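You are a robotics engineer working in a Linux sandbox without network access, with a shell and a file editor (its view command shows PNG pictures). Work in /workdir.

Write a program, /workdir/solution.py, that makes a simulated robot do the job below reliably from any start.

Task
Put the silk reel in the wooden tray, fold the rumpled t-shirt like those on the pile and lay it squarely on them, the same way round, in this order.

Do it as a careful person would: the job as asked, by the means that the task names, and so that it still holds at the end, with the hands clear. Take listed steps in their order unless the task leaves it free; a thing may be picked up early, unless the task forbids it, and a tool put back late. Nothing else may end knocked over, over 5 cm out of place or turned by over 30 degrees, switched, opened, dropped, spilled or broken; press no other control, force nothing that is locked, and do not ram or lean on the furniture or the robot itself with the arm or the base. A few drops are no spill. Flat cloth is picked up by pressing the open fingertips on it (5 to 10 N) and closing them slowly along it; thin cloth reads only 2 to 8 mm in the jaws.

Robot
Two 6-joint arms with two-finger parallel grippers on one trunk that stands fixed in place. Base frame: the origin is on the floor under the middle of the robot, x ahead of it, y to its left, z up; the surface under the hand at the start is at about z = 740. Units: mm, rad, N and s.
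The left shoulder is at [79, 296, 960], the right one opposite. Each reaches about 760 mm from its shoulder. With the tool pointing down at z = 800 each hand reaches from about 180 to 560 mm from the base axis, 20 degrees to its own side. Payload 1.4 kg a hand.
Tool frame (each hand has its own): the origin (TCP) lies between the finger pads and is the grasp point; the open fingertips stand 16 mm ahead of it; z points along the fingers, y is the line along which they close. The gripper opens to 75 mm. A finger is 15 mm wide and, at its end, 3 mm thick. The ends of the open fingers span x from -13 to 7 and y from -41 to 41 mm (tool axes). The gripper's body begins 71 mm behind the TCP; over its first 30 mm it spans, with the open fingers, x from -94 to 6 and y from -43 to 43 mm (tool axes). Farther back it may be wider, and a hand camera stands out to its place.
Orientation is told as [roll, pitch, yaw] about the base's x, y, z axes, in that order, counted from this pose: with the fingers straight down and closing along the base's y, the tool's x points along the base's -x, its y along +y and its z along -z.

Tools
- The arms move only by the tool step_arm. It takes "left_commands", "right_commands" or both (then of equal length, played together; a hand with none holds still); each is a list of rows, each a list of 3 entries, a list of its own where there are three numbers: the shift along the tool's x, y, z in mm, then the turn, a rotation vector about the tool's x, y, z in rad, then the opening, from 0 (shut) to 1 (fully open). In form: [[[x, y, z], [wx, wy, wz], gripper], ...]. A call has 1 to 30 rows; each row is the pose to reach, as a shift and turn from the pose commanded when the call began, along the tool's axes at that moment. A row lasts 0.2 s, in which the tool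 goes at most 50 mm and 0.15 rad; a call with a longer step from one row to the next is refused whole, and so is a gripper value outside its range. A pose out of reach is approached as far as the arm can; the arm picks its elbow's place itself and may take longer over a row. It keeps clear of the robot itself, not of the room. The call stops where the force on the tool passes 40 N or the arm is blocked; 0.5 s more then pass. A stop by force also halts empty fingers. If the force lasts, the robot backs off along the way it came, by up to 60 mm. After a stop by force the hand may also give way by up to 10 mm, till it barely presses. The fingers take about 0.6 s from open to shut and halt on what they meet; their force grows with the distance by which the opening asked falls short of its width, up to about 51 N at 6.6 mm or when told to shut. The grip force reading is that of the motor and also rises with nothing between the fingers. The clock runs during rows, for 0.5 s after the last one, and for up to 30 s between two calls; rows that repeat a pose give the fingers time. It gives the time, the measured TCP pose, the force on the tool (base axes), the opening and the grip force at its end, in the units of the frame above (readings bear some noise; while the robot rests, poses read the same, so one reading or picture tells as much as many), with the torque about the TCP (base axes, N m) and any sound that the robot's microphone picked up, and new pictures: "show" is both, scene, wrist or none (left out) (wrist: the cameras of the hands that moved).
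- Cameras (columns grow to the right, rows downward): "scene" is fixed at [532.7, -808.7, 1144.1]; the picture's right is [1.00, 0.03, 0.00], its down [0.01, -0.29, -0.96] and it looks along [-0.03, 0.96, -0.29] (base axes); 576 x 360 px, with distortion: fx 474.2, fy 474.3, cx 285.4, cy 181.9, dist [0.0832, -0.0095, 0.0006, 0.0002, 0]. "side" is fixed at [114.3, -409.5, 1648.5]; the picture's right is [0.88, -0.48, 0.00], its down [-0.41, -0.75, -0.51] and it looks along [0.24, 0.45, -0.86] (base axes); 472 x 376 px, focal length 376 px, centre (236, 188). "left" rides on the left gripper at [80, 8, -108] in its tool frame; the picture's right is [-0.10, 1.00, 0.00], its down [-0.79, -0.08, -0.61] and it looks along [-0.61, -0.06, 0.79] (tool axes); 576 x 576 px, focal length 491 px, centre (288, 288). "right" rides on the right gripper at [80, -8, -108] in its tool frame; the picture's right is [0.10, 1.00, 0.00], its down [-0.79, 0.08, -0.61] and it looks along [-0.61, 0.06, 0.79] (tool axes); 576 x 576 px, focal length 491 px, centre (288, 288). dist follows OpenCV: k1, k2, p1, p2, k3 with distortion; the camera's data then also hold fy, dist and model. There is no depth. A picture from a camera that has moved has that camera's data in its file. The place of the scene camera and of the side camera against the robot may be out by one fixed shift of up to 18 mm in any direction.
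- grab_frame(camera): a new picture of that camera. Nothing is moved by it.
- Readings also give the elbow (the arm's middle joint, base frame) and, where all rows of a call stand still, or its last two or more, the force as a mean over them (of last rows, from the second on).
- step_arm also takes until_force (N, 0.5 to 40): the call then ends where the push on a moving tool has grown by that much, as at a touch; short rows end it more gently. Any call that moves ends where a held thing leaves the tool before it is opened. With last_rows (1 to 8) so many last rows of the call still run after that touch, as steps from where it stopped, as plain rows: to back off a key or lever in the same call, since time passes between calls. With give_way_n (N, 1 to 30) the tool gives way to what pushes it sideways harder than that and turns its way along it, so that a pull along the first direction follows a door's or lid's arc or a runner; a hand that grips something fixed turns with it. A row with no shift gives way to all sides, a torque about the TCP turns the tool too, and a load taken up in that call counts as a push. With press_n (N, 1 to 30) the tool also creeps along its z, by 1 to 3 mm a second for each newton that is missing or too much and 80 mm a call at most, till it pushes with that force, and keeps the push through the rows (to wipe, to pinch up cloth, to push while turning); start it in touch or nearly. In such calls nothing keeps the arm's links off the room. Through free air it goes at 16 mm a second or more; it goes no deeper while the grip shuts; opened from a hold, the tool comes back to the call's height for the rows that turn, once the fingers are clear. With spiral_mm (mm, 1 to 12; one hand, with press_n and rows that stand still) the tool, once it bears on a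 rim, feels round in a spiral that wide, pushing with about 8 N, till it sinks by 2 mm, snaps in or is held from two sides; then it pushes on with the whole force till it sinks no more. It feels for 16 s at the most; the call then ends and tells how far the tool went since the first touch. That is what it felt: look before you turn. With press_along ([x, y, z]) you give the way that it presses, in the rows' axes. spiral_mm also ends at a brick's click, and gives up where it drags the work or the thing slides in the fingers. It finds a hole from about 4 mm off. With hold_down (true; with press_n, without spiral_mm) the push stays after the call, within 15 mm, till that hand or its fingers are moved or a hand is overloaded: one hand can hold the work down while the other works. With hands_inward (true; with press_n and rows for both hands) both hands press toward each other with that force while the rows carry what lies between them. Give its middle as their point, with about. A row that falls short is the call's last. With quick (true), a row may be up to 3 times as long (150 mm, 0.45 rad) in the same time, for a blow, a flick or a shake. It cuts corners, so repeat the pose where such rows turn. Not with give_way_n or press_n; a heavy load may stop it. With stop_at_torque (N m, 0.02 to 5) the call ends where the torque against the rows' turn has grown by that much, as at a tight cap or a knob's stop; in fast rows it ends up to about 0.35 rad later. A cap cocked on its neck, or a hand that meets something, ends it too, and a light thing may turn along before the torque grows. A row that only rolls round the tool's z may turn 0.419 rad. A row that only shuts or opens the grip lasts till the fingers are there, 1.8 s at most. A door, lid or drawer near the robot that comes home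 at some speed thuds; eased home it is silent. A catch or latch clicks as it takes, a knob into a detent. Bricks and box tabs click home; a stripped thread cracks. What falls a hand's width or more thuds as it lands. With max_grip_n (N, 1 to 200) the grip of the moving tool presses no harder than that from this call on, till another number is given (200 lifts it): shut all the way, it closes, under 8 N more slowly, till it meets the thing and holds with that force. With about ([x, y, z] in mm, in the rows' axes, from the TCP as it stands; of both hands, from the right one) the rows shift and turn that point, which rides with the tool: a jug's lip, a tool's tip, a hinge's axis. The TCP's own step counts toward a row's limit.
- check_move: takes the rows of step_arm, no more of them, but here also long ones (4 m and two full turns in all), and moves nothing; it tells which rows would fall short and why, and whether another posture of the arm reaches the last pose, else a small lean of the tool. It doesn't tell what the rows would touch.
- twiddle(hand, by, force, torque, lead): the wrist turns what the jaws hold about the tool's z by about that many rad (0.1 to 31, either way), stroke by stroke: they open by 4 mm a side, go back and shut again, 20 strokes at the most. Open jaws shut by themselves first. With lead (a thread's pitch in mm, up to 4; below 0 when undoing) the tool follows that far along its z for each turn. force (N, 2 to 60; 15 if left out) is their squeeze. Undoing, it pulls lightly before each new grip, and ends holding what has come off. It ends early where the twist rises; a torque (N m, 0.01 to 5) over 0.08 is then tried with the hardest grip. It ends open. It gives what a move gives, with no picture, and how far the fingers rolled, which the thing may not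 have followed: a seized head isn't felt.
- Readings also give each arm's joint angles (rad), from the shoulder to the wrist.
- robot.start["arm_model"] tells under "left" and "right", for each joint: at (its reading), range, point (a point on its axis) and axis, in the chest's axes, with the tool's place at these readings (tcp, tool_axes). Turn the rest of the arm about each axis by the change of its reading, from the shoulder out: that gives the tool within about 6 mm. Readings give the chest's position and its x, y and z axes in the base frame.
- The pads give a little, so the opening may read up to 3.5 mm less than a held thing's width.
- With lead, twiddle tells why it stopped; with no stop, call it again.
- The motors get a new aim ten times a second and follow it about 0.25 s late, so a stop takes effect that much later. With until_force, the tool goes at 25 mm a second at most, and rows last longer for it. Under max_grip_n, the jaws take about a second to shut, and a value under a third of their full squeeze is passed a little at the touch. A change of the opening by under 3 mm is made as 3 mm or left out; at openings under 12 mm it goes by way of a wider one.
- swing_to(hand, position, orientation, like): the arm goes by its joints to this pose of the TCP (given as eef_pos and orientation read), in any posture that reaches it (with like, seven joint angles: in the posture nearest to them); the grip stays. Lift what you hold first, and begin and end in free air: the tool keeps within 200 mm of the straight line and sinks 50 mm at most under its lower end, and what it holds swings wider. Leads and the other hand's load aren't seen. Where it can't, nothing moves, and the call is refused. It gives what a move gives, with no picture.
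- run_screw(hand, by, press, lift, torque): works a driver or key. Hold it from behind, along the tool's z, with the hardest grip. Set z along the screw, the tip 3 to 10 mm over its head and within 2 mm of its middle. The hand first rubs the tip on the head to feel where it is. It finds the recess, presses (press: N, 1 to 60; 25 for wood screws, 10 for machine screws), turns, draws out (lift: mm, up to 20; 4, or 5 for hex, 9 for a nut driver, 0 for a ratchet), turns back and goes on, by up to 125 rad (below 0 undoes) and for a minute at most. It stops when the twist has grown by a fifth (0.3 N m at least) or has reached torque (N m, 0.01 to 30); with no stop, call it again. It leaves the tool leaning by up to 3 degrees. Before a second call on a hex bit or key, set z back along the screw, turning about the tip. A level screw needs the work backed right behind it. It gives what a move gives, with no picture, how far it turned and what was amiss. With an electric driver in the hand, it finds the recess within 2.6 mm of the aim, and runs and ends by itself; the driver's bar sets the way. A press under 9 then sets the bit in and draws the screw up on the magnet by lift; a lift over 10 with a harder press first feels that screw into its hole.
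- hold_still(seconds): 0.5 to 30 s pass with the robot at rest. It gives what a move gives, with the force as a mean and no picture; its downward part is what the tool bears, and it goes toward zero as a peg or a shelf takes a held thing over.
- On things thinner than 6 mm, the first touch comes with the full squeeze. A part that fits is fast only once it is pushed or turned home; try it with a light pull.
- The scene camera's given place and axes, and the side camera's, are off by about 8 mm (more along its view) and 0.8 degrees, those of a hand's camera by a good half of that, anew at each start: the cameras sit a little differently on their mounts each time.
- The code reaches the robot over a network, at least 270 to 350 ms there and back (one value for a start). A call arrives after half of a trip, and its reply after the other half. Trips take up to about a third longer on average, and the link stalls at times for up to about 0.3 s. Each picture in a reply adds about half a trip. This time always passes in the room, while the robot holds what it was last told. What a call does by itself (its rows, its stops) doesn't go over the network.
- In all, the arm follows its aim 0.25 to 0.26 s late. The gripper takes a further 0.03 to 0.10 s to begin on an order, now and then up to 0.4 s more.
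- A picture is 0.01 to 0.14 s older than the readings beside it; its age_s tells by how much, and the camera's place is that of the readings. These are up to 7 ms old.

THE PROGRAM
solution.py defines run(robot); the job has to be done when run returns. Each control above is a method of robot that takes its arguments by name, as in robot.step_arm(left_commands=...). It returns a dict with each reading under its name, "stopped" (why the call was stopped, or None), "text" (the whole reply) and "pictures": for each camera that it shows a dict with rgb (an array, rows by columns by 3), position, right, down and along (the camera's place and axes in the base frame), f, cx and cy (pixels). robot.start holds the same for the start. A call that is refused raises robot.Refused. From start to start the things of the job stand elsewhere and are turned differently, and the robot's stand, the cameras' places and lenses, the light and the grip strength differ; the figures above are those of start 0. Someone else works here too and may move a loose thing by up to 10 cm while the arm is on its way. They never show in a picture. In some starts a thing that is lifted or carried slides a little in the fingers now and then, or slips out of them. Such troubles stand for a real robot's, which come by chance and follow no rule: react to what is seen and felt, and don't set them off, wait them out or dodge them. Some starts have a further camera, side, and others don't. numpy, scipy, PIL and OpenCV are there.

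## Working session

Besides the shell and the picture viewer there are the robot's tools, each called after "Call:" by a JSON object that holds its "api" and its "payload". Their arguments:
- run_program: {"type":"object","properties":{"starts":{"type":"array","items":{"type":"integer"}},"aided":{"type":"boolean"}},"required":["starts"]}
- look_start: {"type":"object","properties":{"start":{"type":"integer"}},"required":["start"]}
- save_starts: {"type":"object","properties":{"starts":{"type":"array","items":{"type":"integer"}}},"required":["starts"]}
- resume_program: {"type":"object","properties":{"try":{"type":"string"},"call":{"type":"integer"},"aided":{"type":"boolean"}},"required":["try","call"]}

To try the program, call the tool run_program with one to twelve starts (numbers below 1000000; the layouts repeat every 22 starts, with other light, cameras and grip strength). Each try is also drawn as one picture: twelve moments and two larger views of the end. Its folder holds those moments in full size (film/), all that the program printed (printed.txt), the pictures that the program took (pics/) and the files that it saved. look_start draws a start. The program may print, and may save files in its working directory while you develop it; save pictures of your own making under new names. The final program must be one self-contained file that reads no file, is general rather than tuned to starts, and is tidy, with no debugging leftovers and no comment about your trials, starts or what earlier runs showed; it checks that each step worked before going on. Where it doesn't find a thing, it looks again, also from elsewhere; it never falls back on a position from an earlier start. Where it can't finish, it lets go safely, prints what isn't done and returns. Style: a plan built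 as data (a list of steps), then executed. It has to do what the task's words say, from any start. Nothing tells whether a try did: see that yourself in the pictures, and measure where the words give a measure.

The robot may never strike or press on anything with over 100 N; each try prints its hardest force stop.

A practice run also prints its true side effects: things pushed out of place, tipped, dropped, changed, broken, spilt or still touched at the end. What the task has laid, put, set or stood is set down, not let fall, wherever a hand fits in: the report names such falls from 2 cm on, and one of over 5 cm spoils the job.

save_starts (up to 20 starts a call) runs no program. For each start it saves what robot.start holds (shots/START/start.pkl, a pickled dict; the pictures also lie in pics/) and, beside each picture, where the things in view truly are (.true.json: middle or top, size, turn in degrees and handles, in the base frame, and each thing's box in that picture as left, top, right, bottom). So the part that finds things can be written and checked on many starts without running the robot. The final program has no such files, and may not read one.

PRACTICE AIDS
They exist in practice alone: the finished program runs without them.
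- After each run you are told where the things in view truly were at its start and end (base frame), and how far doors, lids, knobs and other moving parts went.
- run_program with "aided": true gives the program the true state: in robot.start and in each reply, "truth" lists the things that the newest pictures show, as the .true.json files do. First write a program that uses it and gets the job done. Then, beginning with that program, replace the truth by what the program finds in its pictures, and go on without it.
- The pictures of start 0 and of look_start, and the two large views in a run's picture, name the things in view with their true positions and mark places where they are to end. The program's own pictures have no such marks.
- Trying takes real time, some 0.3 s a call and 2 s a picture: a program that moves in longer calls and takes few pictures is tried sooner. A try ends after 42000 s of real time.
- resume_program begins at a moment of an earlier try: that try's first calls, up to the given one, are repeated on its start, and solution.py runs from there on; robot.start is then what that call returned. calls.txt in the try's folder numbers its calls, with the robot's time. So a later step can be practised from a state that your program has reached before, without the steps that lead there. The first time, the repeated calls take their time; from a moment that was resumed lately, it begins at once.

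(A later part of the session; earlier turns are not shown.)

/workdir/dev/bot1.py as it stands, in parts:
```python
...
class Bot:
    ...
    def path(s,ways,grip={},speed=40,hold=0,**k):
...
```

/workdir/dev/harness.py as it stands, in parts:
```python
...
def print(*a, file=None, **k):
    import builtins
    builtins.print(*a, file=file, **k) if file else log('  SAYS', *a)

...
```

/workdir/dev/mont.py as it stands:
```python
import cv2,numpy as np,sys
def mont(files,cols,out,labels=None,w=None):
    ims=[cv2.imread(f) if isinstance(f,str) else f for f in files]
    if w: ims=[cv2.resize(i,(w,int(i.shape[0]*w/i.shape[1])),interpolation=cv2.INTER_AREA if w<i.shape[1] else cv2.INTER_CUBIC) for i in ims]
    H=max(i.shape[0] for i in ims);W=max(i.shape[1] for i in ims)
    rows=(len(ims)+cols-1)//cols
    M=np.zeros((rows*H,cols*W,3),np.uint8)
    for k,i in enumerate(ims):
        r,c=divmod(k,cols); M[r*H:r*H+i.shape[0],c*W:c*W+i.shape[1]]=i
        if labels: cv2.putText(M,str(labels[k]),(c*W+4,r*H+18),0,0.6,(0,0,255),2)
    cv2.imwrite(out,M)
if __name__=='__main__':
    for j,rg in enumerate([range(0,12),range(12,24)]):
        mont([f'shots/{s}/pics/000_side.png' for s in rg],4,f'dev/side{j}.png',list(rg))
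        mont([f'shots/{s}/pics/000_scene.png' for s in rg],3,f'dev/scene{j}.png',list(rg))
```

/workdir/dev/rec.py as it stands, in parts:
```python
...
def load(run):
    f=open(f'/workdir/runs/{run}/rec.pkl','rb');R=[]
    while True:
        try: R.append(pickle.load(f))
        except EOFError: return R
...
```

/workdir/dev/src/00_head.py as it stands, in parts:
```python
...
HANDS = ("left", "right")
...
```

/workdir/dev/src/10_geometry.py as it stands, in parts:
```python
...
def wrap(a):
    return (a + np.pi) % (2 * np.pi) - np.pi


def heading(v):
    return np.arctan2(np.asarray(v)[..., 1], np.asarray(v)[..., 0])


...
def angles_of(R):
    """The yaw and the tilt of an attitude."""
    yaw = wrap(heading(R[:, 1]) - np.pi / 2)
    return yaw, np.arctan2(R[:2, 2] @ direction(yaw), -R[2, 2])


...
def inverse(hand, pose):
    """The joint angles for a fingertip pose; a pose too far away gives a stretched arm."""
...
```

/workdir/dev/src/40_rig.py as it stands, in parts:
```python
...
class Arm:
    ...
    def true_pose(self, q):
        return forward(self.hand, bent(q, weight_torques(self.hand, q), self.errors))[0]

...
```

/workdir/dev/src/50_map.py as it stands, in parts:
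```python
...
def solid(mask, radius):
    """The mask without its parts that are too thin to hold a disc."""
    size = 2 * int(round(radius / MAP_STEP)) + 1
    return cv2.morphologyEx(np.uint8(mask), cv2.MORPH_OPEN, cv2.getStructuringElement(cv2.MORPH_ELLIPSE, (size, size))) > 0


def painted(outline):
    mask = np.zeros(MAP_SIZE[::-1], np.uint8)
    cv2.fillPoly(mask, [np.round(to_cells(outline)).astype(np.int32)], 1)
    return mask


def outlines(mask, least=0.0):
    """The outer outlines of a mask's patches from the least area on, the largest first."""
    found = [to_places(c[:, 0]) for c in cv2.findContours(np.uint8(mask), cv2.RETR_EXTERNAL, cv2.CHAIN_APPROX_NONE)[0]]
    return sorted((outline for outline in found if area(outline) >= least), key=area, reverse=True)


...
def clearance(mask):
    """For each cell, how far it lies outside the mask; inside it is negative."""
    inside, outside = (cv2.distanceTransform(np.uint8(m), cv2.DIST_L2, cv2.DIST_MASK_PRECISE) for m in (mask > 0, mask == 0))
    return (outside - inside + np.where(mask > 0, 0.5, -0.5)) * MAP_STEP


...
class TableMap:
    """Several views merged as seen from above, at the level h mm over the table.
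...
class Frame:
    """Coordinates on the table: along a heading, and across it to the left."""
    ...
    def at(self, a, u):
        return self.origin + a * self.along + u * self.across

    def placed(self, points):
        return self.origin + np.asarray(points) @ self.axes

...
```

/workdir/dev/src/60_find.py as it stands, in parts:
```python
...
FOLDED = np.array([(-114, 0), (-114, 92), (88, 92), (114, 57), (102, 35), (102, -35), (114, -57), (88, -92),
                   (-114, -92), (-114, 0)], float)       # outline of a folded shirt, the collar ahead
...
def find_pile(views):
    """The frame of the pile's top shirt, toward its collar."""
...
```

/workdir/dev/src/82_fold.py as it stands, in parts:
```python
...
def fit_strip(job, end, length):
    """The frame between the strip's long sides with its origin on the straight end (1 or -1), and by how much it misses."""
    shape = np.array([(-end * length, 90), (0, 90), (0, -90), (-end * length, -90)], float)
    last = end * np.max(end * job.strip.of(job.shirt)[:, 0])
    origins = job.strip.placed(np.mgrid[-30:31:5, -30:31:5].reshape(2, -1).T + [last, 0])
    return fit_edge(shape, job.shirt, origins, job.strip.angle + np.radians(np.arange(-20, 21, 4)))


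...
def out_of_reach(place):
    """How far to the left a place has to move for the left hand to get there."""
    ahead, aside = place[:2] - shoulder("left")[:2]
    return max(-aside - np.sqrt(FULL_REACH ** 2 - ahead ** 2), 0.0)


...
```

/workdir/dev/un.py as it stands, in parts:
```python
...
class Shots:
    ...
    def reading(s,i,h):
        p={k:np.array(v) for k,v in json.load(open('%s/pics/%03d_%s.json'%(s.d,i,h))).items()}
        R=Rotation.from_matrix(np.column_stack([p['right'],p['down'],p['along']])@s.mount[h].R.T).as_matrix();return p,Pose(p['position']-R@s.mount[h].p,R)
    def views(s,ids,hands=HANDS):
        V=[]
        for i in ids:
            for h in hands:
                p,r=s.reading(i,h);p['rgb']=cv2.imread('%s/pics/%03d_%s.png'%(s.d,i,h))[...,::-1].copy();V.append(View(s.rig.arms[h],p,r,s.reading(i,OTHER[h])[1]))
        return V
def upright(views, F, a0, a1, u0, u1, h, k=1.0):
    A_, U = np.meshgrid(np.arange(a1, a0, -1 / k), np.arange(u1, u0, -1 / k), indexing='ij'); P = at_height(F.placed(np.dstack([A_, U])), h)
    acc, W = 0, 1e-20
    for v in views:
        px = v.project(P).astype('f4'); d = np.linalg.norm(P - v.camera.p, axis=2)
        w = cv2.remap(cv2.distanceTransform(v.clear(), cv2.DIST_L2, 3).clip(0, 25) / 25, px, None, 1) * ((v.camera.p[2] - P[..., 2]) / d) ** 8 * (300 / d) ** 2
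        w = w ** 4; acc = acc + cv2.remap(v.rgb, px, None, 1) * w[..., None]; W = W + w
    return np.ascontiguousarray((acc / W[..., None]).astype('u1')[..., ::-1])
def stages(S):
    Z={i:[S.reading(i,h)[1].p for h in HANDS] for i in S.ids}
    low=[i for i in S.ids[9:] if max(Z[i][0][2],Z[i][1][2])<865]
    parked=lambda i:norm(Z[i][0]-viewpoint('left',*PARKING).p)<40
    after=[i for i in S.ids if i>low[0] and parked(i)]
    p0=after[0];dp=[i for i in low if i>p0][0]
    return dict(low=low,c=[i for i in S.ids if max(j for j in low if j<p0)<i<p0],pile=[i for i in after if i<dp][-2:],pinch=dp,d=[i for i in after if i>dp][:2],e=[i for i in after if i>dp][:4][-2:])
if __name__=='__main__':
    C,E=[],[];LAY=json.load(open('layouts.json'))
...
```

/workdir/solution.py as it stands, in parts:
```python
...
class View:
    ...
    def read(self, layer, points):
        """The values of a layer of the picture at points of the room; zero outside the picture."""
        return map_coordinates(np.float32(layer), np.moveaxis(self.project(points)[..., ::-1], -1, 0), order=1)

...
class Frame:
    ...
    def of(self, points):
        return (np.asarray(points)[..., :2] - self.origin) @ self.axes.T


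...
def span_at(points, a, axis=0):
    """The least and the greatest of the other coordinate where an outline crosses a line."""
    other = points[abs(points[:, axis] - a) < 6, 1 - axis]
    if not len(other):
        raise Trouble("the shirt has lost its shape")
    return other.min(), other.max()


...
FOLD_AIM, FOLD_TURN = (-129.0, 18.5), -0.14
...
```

View /workdir/dev/w.png

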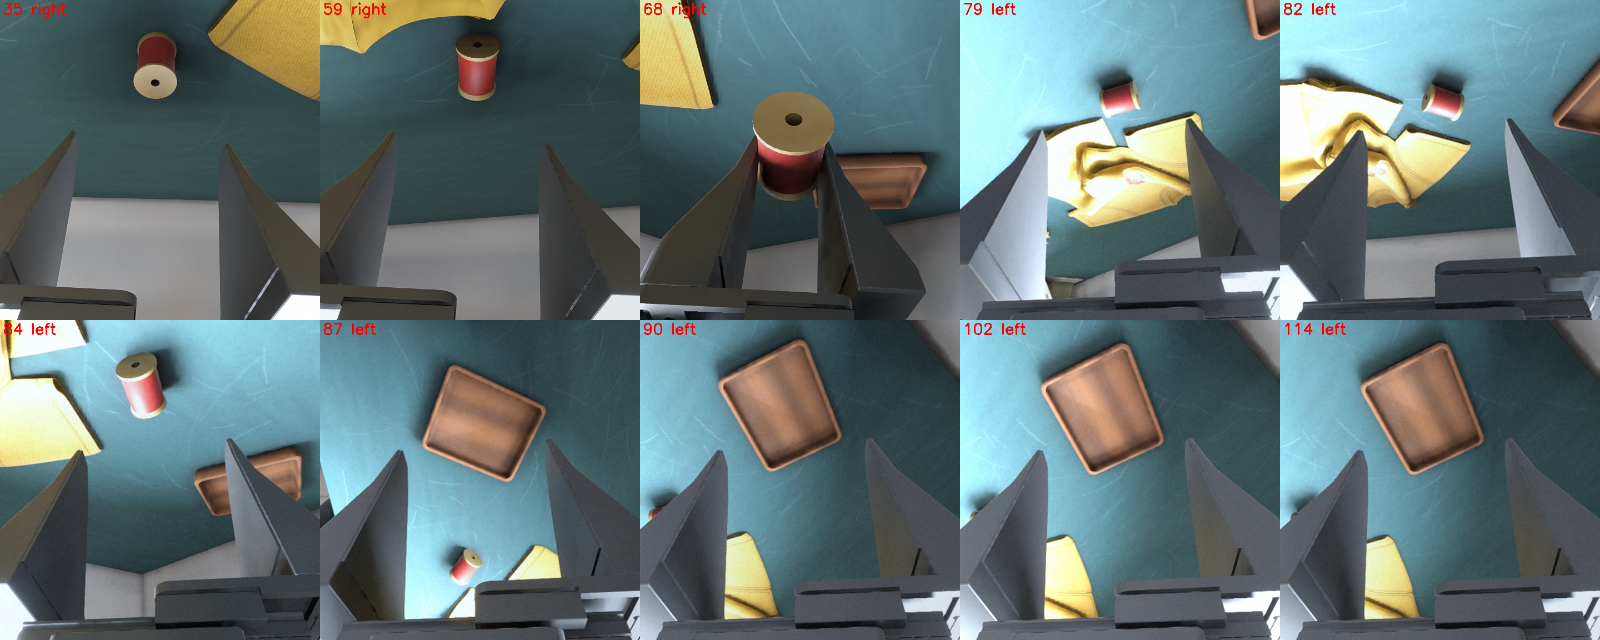

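```bash
cd /workdir/dev; cat src/20_views.py; cat lr2.py | head -60
```

```text
# ---------------------------------------------------------------- pictures

CLEAR_OF_GRIPPER = [(0, 0), (575, 0), (575, 290), (450, 165), (385, 165), (385, 380),
                    (205, 380), (205, 165), (130, 165), (0, 300)]
ROWS_PAST_A_LOAD = 80            # the top of the picture, which a held corner of cloth leaves free
Colours = namedtuple("Colours", "table cloth wood red")


def surrounded(mask, votes, width):
    """The patches of a mask for which the votes in and about them add up to more than nothing."""
    patches = cv2.connectedComponents(cv2.dilate(np.uint8(mask), np.ones((2 * width + 1, 2 * width + 1))))[1]
    return mask & (np.bincount(patches.ravel(), votes.ravel()) > 0)[patches]


def classify(rgb):
    """Sorts the pixels by colour into green table, yellow cloth with its print, brown wood and red thread."""
    r, g, b = cv2.split(cv2.GaussianBlur(rgb, (0, 0), 1.0).astype(np.float32) + 4)
    redness, yellowness = np.log(r / g), np.log(g / b)
    table = (redness < np.where(r > 170, -0.15, -0.07)) & (yellowness < 0.2)
    cloth = (redness > -0.1) & (yellowness > np.maximum(0.18, 0.1 + 1.25 * redness))
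    glare = (g > 222) & (r > 222) & ~cloth
    cloth |= surrounded(glare, np.float32(cloth) - table, 3) | glare & (yellowness > 0.04)
    red = redness > np.maximum(0.4, 0.34 + 0.75 * yellowness)
    printed = surrounded(red, (cloth - 0.55) * ~red, 10)
    wood = (redness > 0.16) & (redness < 0.7) & (yellowness > 0.03) & (yellowness < 1.15 * redness)
    return Colours(table, cloth | printed, wood & ~red, red & ~printed)


class View:
    """A picture from a hand's camera, with both arms' readings at that moment."""

    def __init__(self, arm, picture, reading, other_reading):
        self.arm, self.rgb, self.colours = arm, picture["rgb"], classify(picture["rgb"])
        self.other_arm = ball_centres(OTHER[arm.hand], inverse(OTHER[arm.hand], other_reading))
        self.K = np.array([[picture["f"], 0, picture["cx"] - 0.5], [0, picture["f"], picture["cy"] - 0.5], [0, 0, 1]])
        self.q = inverse(arm.hand, reading)
        self.torques = weight_torques(arm.hand, self.q)
        axes = np.column_stack([picture["right"], picture["down"], picture["along"]])
        self.mount = Pose(reading.R.T @ (picture["position"] - reading.p), reading.R.T @ axes)
        self.camera = self.camera_with(arm.errors)
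        self.jaws_open = arm.opening == OPEN

    def clear(self):
        """The part of the picture that the fingers, what they hold and the other arm cannot hide."""
        mask = self.arm.clear.copy()
        mask[[0, -1]] = mask[:, [0, -1]] = 0
        if not self.jaws_open:
            mask[198:, 170:406] = 0
        depths = (self.other_arm - self.camera.p) @ self.camera.R[:, 2]
        for middle, radius, depth in zip(self.project(self.other_arm), RADII + 6, depths):
            if depth > radius:
                cv2.circle(mask, middle.astype(int).tolist(), int(radius * self.K[0, 0] / depth), 0, -1)
        return mask

    def camera_with(self, errors):
        tool = forward(self.arm.hand, bent(self.q, self.torques, errors))[0]
        mount = remounted(self.mount, errors)
        return Pose(tool.p + tool.R @ mount.p, tool.R @ mount.R)

    def rays(self, pixels):
        pixels = np.asarray(pixels, float).reshape(-1, 2)
        return np.column_stack([pixels, np.ones(len(pixels))]) @ np.linalg.inv(self.K).T

    def to_plane(self, pixels, h=0.0):
        """Where the pixels lie if they show something h mm over the table."""
        d = self.rays(pixels) @ self.camera.R.T
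        return self.camera.p[:2] + d[:, :2] * ((TABLE_Z + h - self.camera.p[2]) / np.minimum(d[:, 2:], -1e-3))

    def project(self, points):
        u = (points - self.camera.p) @ self.camera.R @ self.K.T
        return u[..., :2] / np.maximum(u[..., 2:], 1e-3)

    def read(self, layer, points):
        """The values of a layer of the picture at points of the room; zero outside the picture."""
        return map_coordinates(np.float32(layer), np.moveaxis(self.project(points)[..., ::-1], -1, 0), order=1)

    def homography(self, origin, step, h=0.0):
        """From a grid over the table (columns along x, rows along y) to the picture."""
        c = self.camera.p
        return self.K @ self.camera.R.T @ np.array([[step, 0, origin[0] - c[0]], [0, step, origin[1] - c[1]],
                                                    [0, 0, TABLE_Z + h - c[2]]])

    def warp(self, image, origin, size, step, h=0.0):
        return cv2.warpPerspective(image, self.homography(origin, step, h), size,
                                   flags=cv2.WARP_INVERSE_MAP | cv2.INTER_LINEAR)

    def depths(self, h=0.0):
        """For each pixel, how far ahead of the camera the level h mm over the table lies."""
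        a = self.camera.R[2] @ np.linalg.inv(self.K)
        rows, columns = np.ogrid[:self.rgb.shape[0], :self.rgb.shape[1]]
        slope = np.minimum(a[0] * columns + a[1] * rows + a[2], -1e-3)
        return ((TABLE_Z + h - self.camera.p[2]) / slope).astype(np.float32)

from rec import *
import re,json
def unp(x): return Frame(*x[1:]) if isinstance(x,tuple) and x[0]=='F' else x
rows=[];names=[]
for d in sorted(sum([glob.glob('/workdir/runs/%03d_start*'%int(a)) for a in sys.argv[1:]],[])):
    if d[-12:] in ('104_start261','104_start257','097_start241') or not os.path.exists(d+'/state_C.pkl'): continue
    st={k:unp(v) for k,v in pickle.load(open(d+'/state_C.pkl','rb'))[1].items()};F=st['fold'];P=F.of(st['shirt']);pile=unp(st['pile'][1])
    L=open(d+'/log.txt').read();L=L[L.index('\nD t'):].split('\n');l=[l for l in L if l.startswith('  exam D')][0];p=[l for l in L if l.startswith('  pinch')][0]
    g=lambda k:np.array(json.loads(re.search(k+r' (\S+)',l).group(1)))
    B=g('box');B=B[np.argsort(B[:,0])];f=B[:2][np.argsort(-B[:2,1])];s=B[2:][np.argsort(-B[2:,1])];n=g('neck')
    off=np.array([json.loads(x) for x in re.findall(r'off(\S+)',p)]);an=np.array([json.loads(x) for x in re.findall(r'ang(\S+)',p)])
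    src=open(d+'/solution.py').read();ax,ay,turn=map(float,re.search(r'FOLD_AIM, FOLD_TURN = \((\S+), (\S+)\), (\S+)',src).groups());far=min(out_of_reach(pile.at(35,45))/20,1)
    if '-5 * far' in src: ay-=5*far;turn+=.05*far
    al=-off[:,:2]@F.along;ye=an[:,0]-np.degrees(wrap(F.angle+np.pi))
    skew=np.mean(span_at(P,-30))-np.mean(span_at(P,-161))
    ang=np.degrees(np.arctan2(*(s.mean(0)-f.mean(0))[::-1]));fa=np.degrees(np.arctan2(f[1,0]-f[0,0],f[0,1]-f[1,1]))
    rows.append([al[1]-al[0],ye[0],ye[1],off[1,2]-off[0,2],far,skew,f[:,1].mean()-ay,s[:,1].mean()-ay-200*turn,ang-np.degrees(turn),fa-np.degrees(turn)]);names.append(d[-12:])
R=np.array(rows)
for i in np.argsort(R[:,0]): print(names[i][:3]+'/'+names[i][-3:],np.round(R[i]).astype(int).tolist())
np.set_printoptions(precision=2,suppress=True)
print('delta yl yr dz far skew | uf us ang fa');print(R.mean(0),R.std(0));print(np.corrcoef(R.T)[:6,6:])
for cols in ([2],[2,4],[0,2,4],[2,3,4]):
    X=np.c_[np.ones(len(R)),R[:,cols]];print(cols)
    for k in range(6,10): c=np.linalg.lstsq(X,R[:,k],rcond=None)[0];print(' ',k,c,'%.1f'%(R[:,k]-X@c).std())
```

```bash
cd /workdir/dev; cat > ud.py <<'EOF'
from un import *
from multiprocessing import Pool
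def one(d):
    n=int(d.split('start')[1]);S=Shots(d)
    try: st=stages(S)
    except IndexError: return None
    pile=find_pile(S.views(st['pile'],['right'])).frame
    V=S.views(st['c']);o=outlines(solid(TableMap(V,14).cloth&(clearance(painted(pile.placed(FOLDED)))>22),4),15000)[0]
    r=[S.reading(st['pinch'],h)[1] for h in HANDS]
    class J: pass
    J.shirt=o;J.strip=Frame(o.mean(0),heading(r[0].p-r[1].p)+np.pi/2+0.15)
    fold,miss=fit_strip(J,1,170)
    tp=[S.rig.arms[h].true_pose(inverse(h,x)) for h,x in zip(HANDS,r)]
    ye=[wrap(angles_of(t.R)[0]-fold.angle-np.pi) for t in tp]
    V=S.views(st['d'],['right']);im=upright(V,pile,-150,150,-130,130,62)
    cv2.polylines(im,[np.int32([130,150]-FOLDED[:,::-1])],True,(255,0,0),1);cv2.putText(im,str(n),(2,14),0,.5,(0,0,255),2)
    return im,'%d L%d fold %s ang %.2f miss %.1f yawerr %.2f %.2f far %.2f pile ang %.2f'%(n,n%22,fold.origin.round(),wrap(fold.angle+np.pi),miss,*ye,min(out_of_reach(pile.at(35,45))/20,1),wrap(pile.angle))
if __name__=='__main__':
    D=[d for a in sys.argv[1:] for d in sorted(glob.glob('/workdir/runs/%03d_start*'%int(a)))]
    R=[r for r in Pool(4).map(one,D) if r]
    for r in R: print(r[1])
    T=[r[0] for r in R];T+=[0*T[0]]*(-len(T)%6);cv2.imwrite('t.png',np.vstack([np.hstack(T[i:i+6]) for i in range(0,len(T),6)]))
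EOF
nproc; time python3 ud.py 117
```

```text
2
1026 L14 fold [ 423. -107.] ang 0.81 miss 6.7 yawerr -0.04 -0.02 far 0.00 pile ang 0.05
1027 L15 fold [ 486. -180.] ang 0.92 miss 4.5 yawerr -0.15 0.01 far 0.00 pile ang 0.03
1028 L16 fold [ 441. -162.] ang 0.89 miss 3.3 yawerr 0.15 -0.00 far 0.00 pile ang 0.01
1029 L17 fold [ 455. -145.] ang 0.97 miss 3.0 yawerr -0.00 -0.04 far 0.00 pile ang 0.01
1030 L18 fold [ 485. -153.] ang 0.98 miss 4.9 yawerr -0.07 0.01 far 0.00 pile ang 0.03
1031 L19 fold [437. -49.] ang 0.98 miss 5.1 yawerr -0.04 -0.03 far 0.00 pile ang 0.04
1032 L20 fold [ 405. -119.] ang 0.75 miss 6.5 yawerr 0.00 -0.02 far 0.00 pile ang 0.05
1034 L0 fold [425. -43.] ang 0.97 miss 3.9 yawerr -0.09 -0.00 far 0.00 pile ang 0.03
1035 L1 fold [421. -31.] ang 0.77 miss 4.3 yawerr -0.02 -0.02 far 0.00 pile ang 0.06
1036 L2 fold [ 412. -102.] ang 1.01 miss 3.2 yawerr -0.03 0.04 far 0.00 pile ang 0.01
1037 L3 fold [453. -94.] ang 0.96 miss 3.6 yawerr -0.02 0.01 far 0.00 pile ang 0.04
real	0m3.097s
user	0m4.761s
sys	0m0.549s
```

View /workdir/dev/t.png

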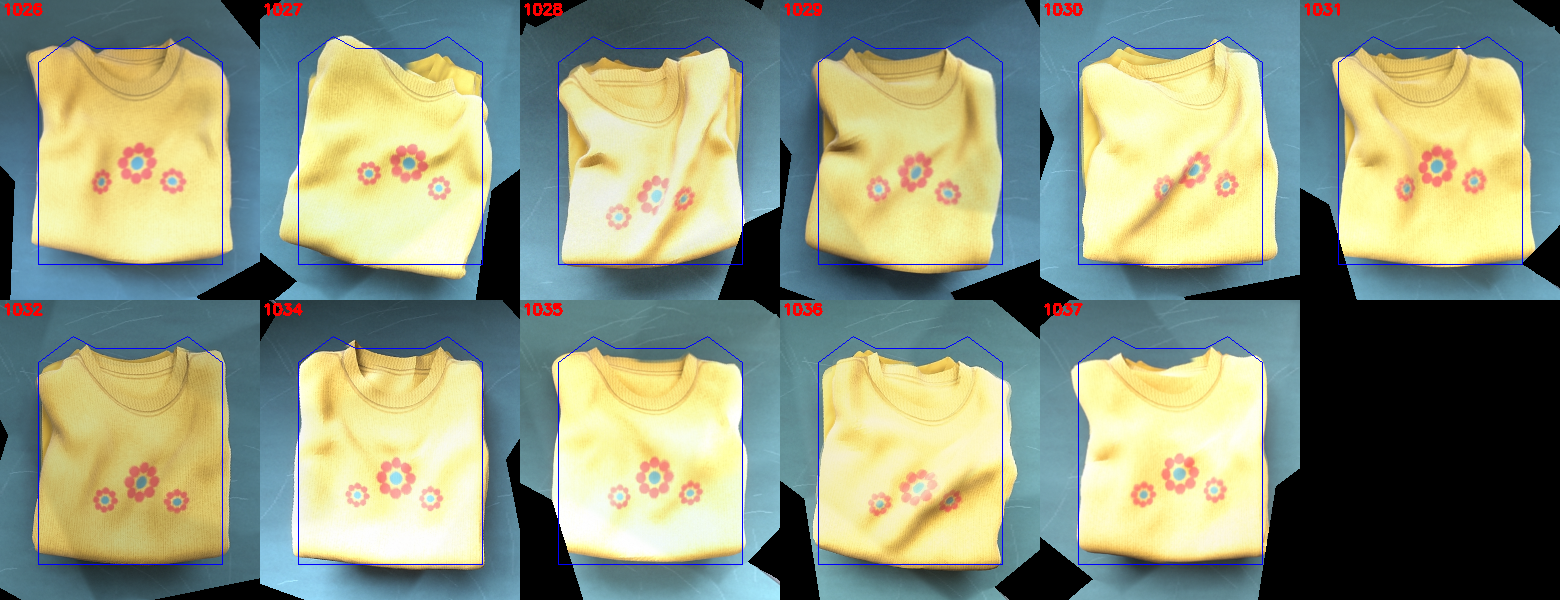

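```bash
cd /workdir/dev; cat > r27.py <<'EOF'
from un import *
T=[]
for n in (1027,1028,1032):
    S=Shots('/workdir/runs/117_start%d'%n);st=stages(S);print(st)
    for h in HANDS:
        v=S.views([st['pinch']],[h])[0];im=v.rgb[...,::-1].copy();cv2.putText(im,'%d %s'%(n,h),(5,25),0,.9,(0,0,255),2);T.append(cv2.resize(im,(260,260)))
        t=S.rig.arms[h].true_pose(v.q);print(n,h,t.p.round(),np.round(angles_of(t.R),2),v.q.round(2))
cv2.imwrite('w.png',np.hstack(T))
EOF
python3 r27.py; ls ../runs/117_start1027/film; ls -d ../runs/1[01]*_start* | cut -d/ -f3 | cut -d_ -f1 | uniq -c | tr '\n' ';'; python3 lr2.py 97 104 108 109 110 111 112 113 114 115 2>&1 | tail -32
```

```text
{'low': [81, 111, 137, 151, 172], 'c': [163, 166], 'pile': [168, 170], 'pinch': 172, 'd': [197, 199], 'e': [229, 231]}
1027 left [495. -20. 831.] [0.77 0.37] [-0.68  1.19  0.48  1.36  0.33  1.4 ]
1027 right [ 617. -146.  821.] [0.93 0.67] [0.17 0.94 1.1  0.58 0.41 0.55]
{'low': [99, 131, 157, 170, 194], 'c': [183, 187], 'pile': [189, 192], 'pinch': 194, 'd': [218, 220], 'e': [250, 252]}
1028 left [501.  28. 831.] [ 1.04 -0.27] [-0.37  1.16  0.59  1.35 -0.29  1.47]
1028 right [ 580. -119.  828.] [0.88 0.47] [0.31 0.93 1.04 0.7  0.21 0.55]
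{'low': [78, 96, 128, 152, 165, 187], 'c': [178, 180], 'pile': [182, 184], 'pinch': 187, 'd': [211, 213], 'e': [243, 245]}
1032 left [474.  64. 837.] [ 0.76 -0.13] [-0.39  1.03  0.8   1.34 -0.14  1.16]
1032 right [560. -92. 832.] [0.73 0.38] [0.37 0.96 0.94 0.87 0.14 0.36]
00_0s.png
01_18s.png
02_43s.png
03_64s.png
04_84s.png
05_107s.png
06_144s.png
07_172s.png
08_207s.png
09_250s.png
10_319s.png
11_374s.png
      1 100;      1 101;      1 102;      1 103;     12 104;     12 105;     12 106;      1 107;      1 108;      1 109;      1 110;      1 111;      1 112;      1 113;      1 114;     12 115;      1 116;     12 117;Traceback (most recent call last):
  File "/workdir/dev/lr2.py", line 8, in <module>
    L=open(d+'/log.txt').read();L=L[L.index('\nD t'):].split('\n');l=[l for l in L if l.startswith('  exam D')][0];p=[l for l in L if l.startswith('  pinch')][0]
                                    ~~~~~~~^^^^^^^^^
ValueError: substring not found
```

View /workdir/dev/w.png

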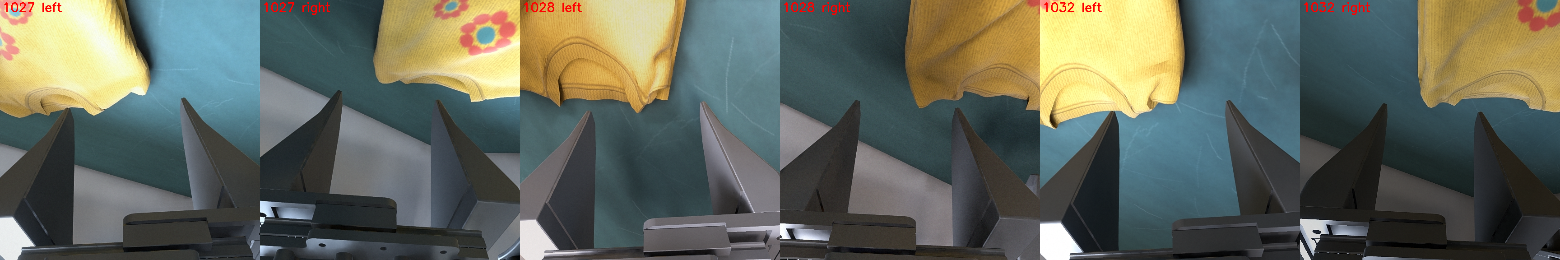

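View /workdir/runs/117_start1027/film.png

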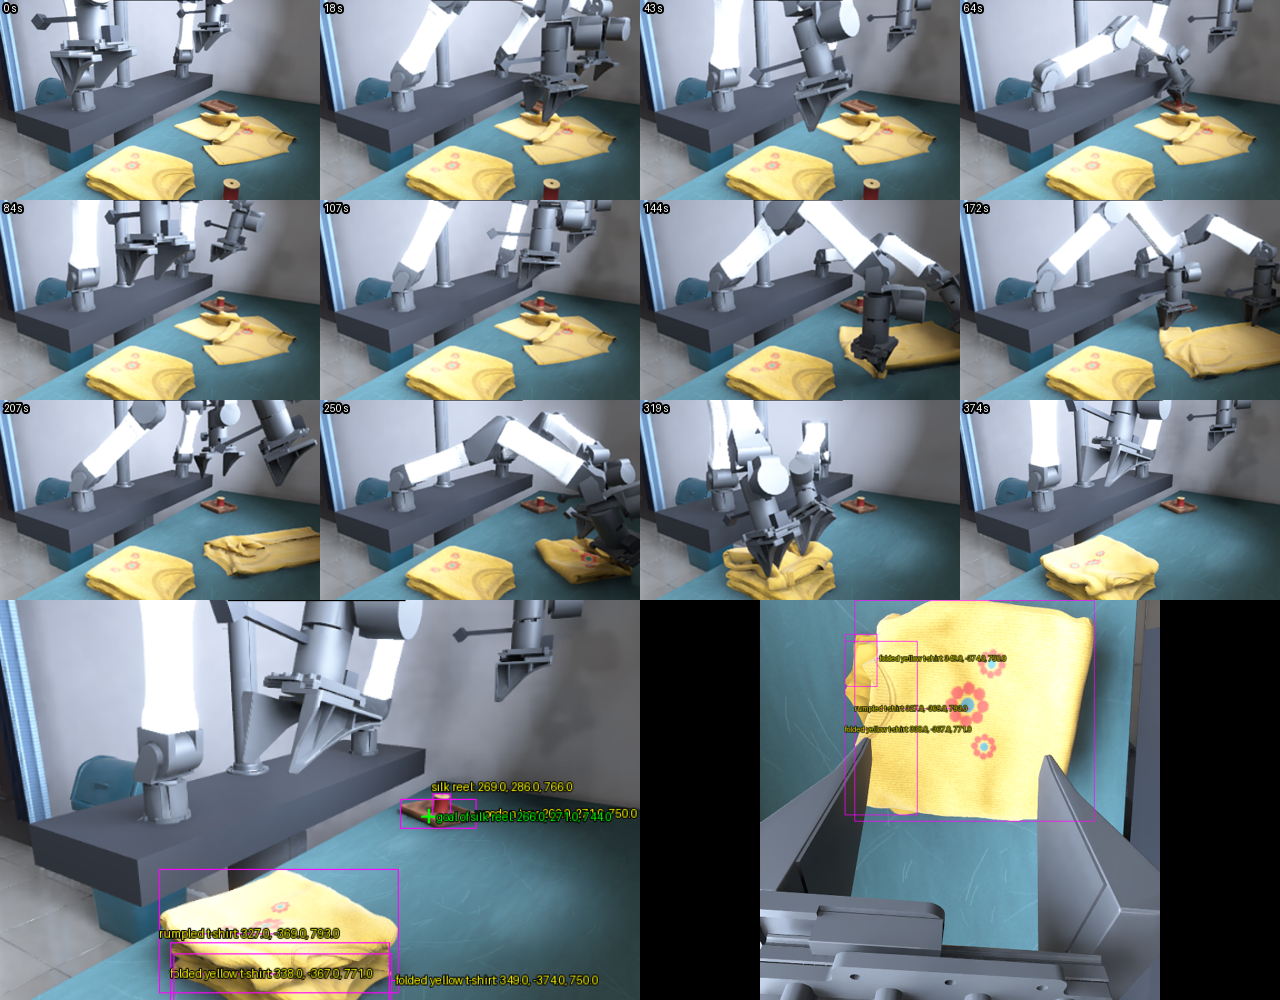

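```bash
cd /workdir/dev; grep -h -A3 '^D t' ../runs/115_start307/log.txt | cut -c1-400; cat > lr4.py <<'EOF'
from rec import *
import re,json
def unp(x): return Frame(*x[1:]) if isinstance(x,tuple) and x[0]=='F' else x
rows=[];names=[]
for d in sorted(sum([glob.glob('/workdir/runs/%03d_start*'%int(a)) for a in sys.argv[1:]],[])):
    if d[-12:] in ('104_start261','104_start257','097_start241','115_start290') or not os.path.exists(d+'/state_C.pkl'): continue
    try:
        st={k:unp(v) for k,v in pickle.load(open(d+'/state_C.pkl','rb'))[1].items()};F=st['fold'];P=F.of(st['shirt']);pile=unp(st['pile'][1])
        L=open(d+'/log.txt').read();L=L[L.index('\nD t'):].split('\n');l=[l for l in L if l.startswith('  exam D')][0];p=[l for l in L if l.startswith('  pinch')][0]
    except Exception as e: continue
    g=lambda k:np.array(json.loads(re.search(k+r' (\S+)',l).group(1)))
    B=g('box');B=B[np.argsort(B[:,0])];f=B[:2][np.argsort(-B[:2,1])];s=B[2:][np.argsort(-B[2:,1])];n=g('neck')
    off=np.array([json.loads(x) for x in re.findall(r'off(\S+)',p)]);an=np.array([json.loads(x) for x in re.findall(r'ang(\S+)',p)])
    src=open(d+'/solution.py').read();ax,ay,turn=map(float,re.search(r'FOLD_AIM, FOLD_TURN = \((\S+), (\S+)\), (\S+)',src).groups());far=min(out_of_reach(pile.at(35,45))/20,1)
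    if '-5 * far' in src: ay-=5*far;turn+=.05*far
    al=-off[:,:2]@F.along;ye=an[:,0]-np.degrees(wrap(F.angle+np.pi))
    ang=np.degrees(np.arctan2(*(s.mean(0)-f.mean(0))[::-1]));fa=np.degrees(np.arctan2(f[1,0]-f[0,0],f[0,1]-f[1,1]))
    us=range(-60,61,10);fe=np.degrees(np.polyfit(us,[span_at(P,u,axis=1)[1] for u in us],1)[0])
    rows.append([al[1]-al[0],ye[0],ye[1],an[0,1],an[1,1],10*far,fe,f[:,1].mean()-ay,s[:,1].mean()-ay-200*turn,ang-np.degrees(turn),fa-np.degrees(turn)]);names.append(d[-12:])
R=np.array(rows)
for i in np.argsort(R[:,3]): print(names[i][:3]+'/'+names[i][-3:],np.round(R[i]).astype(int).tolist())
np.set_printoptions(precision=2,suppress=True)
print('delta yl yr tl tr far fe| uf us ang fa');print(R.mean(0),R.std(0));print(np.corrcoef(R.T)[:7,7:])
for cols in ([2,5],[2,3,5],[2,4,5],[0,2,5],[1,2,5],[2,5,6],[0,1,2,3,4,5,6]):
    X=np.c_[np.ones(len(R)),R[:,cols]];print(cols)
    for k in (7,9,10): c=np.linalg.lstsq(X,R[:,k],rcond=None)[0];print(' ',k,c,'%.1f'%(R[:,k]-X@c).std())
EOF
python3 lr4.py 97 104 105 106 115
```

```text
D t 271.3
#149 step_arm real 4 t 277.0 w 75.0 75.0  
#151 step_arm real 2 t 280.0 w 75.0 75.0  
   pile [378,-479] -0  true [388,-467,771]
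104/252 [-3, 9, 13, -21, 42, 0, -2, -28, 18, 13, 8]
097/236 [0, 22, -9, -20, 22, 0, 1, -8, 14, 6, -1]
097/238 [-6, 11, 0, -20, 34, 0, 0, -22, 8, 9, 3]
105/284 [0, 10, -11, -20, 17, 0, 0, -16, 3, 5, 5]
115/299 [-2, 19, -6, -20, 27, 10, 0, -7, 12, 6, 0]
105/277 [2, 14, -5, -19, 25, 10, 0, -14, 12, 7, 7]
097/233 [-1, 19, -6, -19, 29, 10, 0, -19, 24, 13, 7]
104/242 [5, 14, -11, -18, 30, 0, 0, -12, 10, 6, 3]
105/261 [-5, 10, 1, -18, 40, 0, 0, -22, 18, 11, 9]
104/255 [-6, 11, -3, -18, 23, 10, 1, -24, -4, 6, 5]
105/273 [0, 6, -6, -18, 27, 0, 0, -13, 14, 8, 2]
105/282 [-3, 11, 2, -18, 41, 0, 0, -19, 15, 10, 7]
097/222 [-5, 7, 6, -18, 41, 0, 0, -24, 20, 13, 2]
115/321 [-2, 17, -8, -18, 28, 10, 0, -10, 4, 4, 1]
115/293 [-6, 12, 8, -18, 39, 0, -1, -20, 20, 12, 12]
104/247 [-7, 11, 6, -18, 38, 0, 0, -24, 22, 13, 5]
115/306 [-5, 9, -5, -17, 23, 0, 0, -8, -2, 2, 3]
105/281 [-3, 11, -2, -17, 32, 0, 1, -24, 10, 10, 4]
105/266 [-7, 8, 0, -17, 33, 0, -1, -34, 6, 12, 10]
115/286 [3, 11, -4, -17, 32, 0, 1, -6, 16, 7, 1]
097/220 [2, 11, -8, -17, 32, 0, -1, -20, 2, 6, 5]
105/264 [-1, 8, -1, -16, 43, 0, 0, -18, 16, 9, 3]
115/304 [-3, 9, 4, -16, 40, 0, -1, -23, 10, 10, 8]
104/263 [-3, 8, -11, -16, 20, 10, 1, -10, 4, 4, -2]
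115/305 [-3, 7, 2, -16, 43, 0, -1, -18, 10, 8, 7]
115/307 [5, 11, -16, -16, 20, 10, -1, 12, -4, -5, -3]
115/329 [1, 9, -15, -16, 18, 10, -1, 4, -8, -4, 1]
097/237 [-4, 4, 2, -15, 40, 0, 2, -34, 28, 18, 7]
097/223 [-1, 11, 0, -15, 32, 0, 1, -20, 13, 9, 2]
104/249 [-5, 10, -5, -15, 32, 0, -1, -18, 16, 10, 2]
104/259 [-4, 7, 2, -14, 31, 0, 0, -20, 14, 10, 7]
097/228 [-2, 8, 0, -14, 40, 0, -2, -16, 6, 6, 3]
097/234 [-2, 4, 0, -14, 27, 0, 0, -17, 20, 10, 3]
115/289 [1, 9, 1, -14, 41, 0, 2, -11, 8, 5, 0]
105/249 [-1, 4, 1, -13, 34, 0, 1, -22, 8, 9, 5]
105/257 [-2, 3, 0, -13, 34, 0, 2, -15, 16, 9, 3]
105/285 [3, 11, -18, -12, 21, 10, 0, 4, 5, 0, 0]
104/262 [-2, 7, -2, -11, 24, 0, 1, -20, 0, 6, 0]
104/253 [-1, 2, 2, -10, 38, 0, 1, -11, 2, 4, 2]
097/239 [1, 7, -11, -9, 35, 0, 0, -20, 10, 9, 6]
104/251 [3, 4, 2, -9, 27, 0, 1, -11, 10, 6, -1]
105/265 [2, 3, -8, -7, 33, 0, 0, -20, 22, 12, 9]
097/221 [3, 2, -2, -2, 34, 0, 0, -17, 12, 8, 3]
delta yl yr tl tr far fe| uf us ang fa
[ -1.47   9.38  -2.76 -15.56  31.67   2.09   0.13 -16.19  10.77   7.7    3.93] [3.15 4.38 6.53 3.82 7.34 4.07 0.93 8.91 8.02 4.34 3.37]
[[ 0.62 -0.24 -0.51 -0.44]
 [ 0.24 -0.01 -0.15 -0.12]
 [-0.68  0.5   0.69  0.47]
 [ 0.06 -0.05 -0.07 -0.11]
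 [-0.59  0.55  0.66  0.51]
 [ 0.53 -0.37 -0.53 -0.32]
 [-0.08  0.16  0.13 -0.24]]
[2, 5]
  7 [-19.3   -0.76   0.49] 6.3
  9 [ 9.23  0.38 -0.23] 3.0
  10 [ 4.68  0.22 -0.07] 3.0
[2, 3, 5]
  7 [-16.59  -0.73   0.18   0.55] 6.3
  9 [ 7.88  0.37 -0.09 -0.26] 3.0
  10 [ 3.25  0.21 -0.09 -0.1 ] 2.9
[2, 4, 5]
  7 [-15.05  -0.67  -0.12   0.44] 6.3
  9 [ 3.84  0.27  0.16 -0.16] 3.0
  10 [-0.83  0.11  0.16 -0.  ] 2.9
[0, 2, 5]
  7 [-16.86   1.18  -0.35   0.69] 5.6
  9 [ 8.6  -0.3   0.28 -0.28] 3.0
  10 [ 4.08 -0.29  0.12 -0.12] 2.9
[1, 2, 5]
  7 [-18.97  -0.04  -0.76   0.5 ] 6.3
  9 [ 8.09  0.14  0.39 -0.29] 3.0
  10 [ 4.39  0.03  0.22 -0.09] 3.0
[2, 5, 6]
  7 [-19.26  -0.76   0.48  -0.22] 6.3
  9 [ 9.16  0.38 -0.22  0.37] 3.0
  10 [ 4.86  0.22 -0.1  -1.01] 2.8
[0, 1, 2, 3, 4, 5, 6]
  7 [-9.07  1.33  0.06 -0.13 -0.05 -0.25  0.54 -0.66] 5.5
  9 [ 1.   -0.38  0.16  0.13  0.06  0.2  -0.24  0.7 ] 2.7
  10 [-1.47 -0.31 -0.07 -0.02 -0.04  0.17 -0.06 -0.83] 2.6
```

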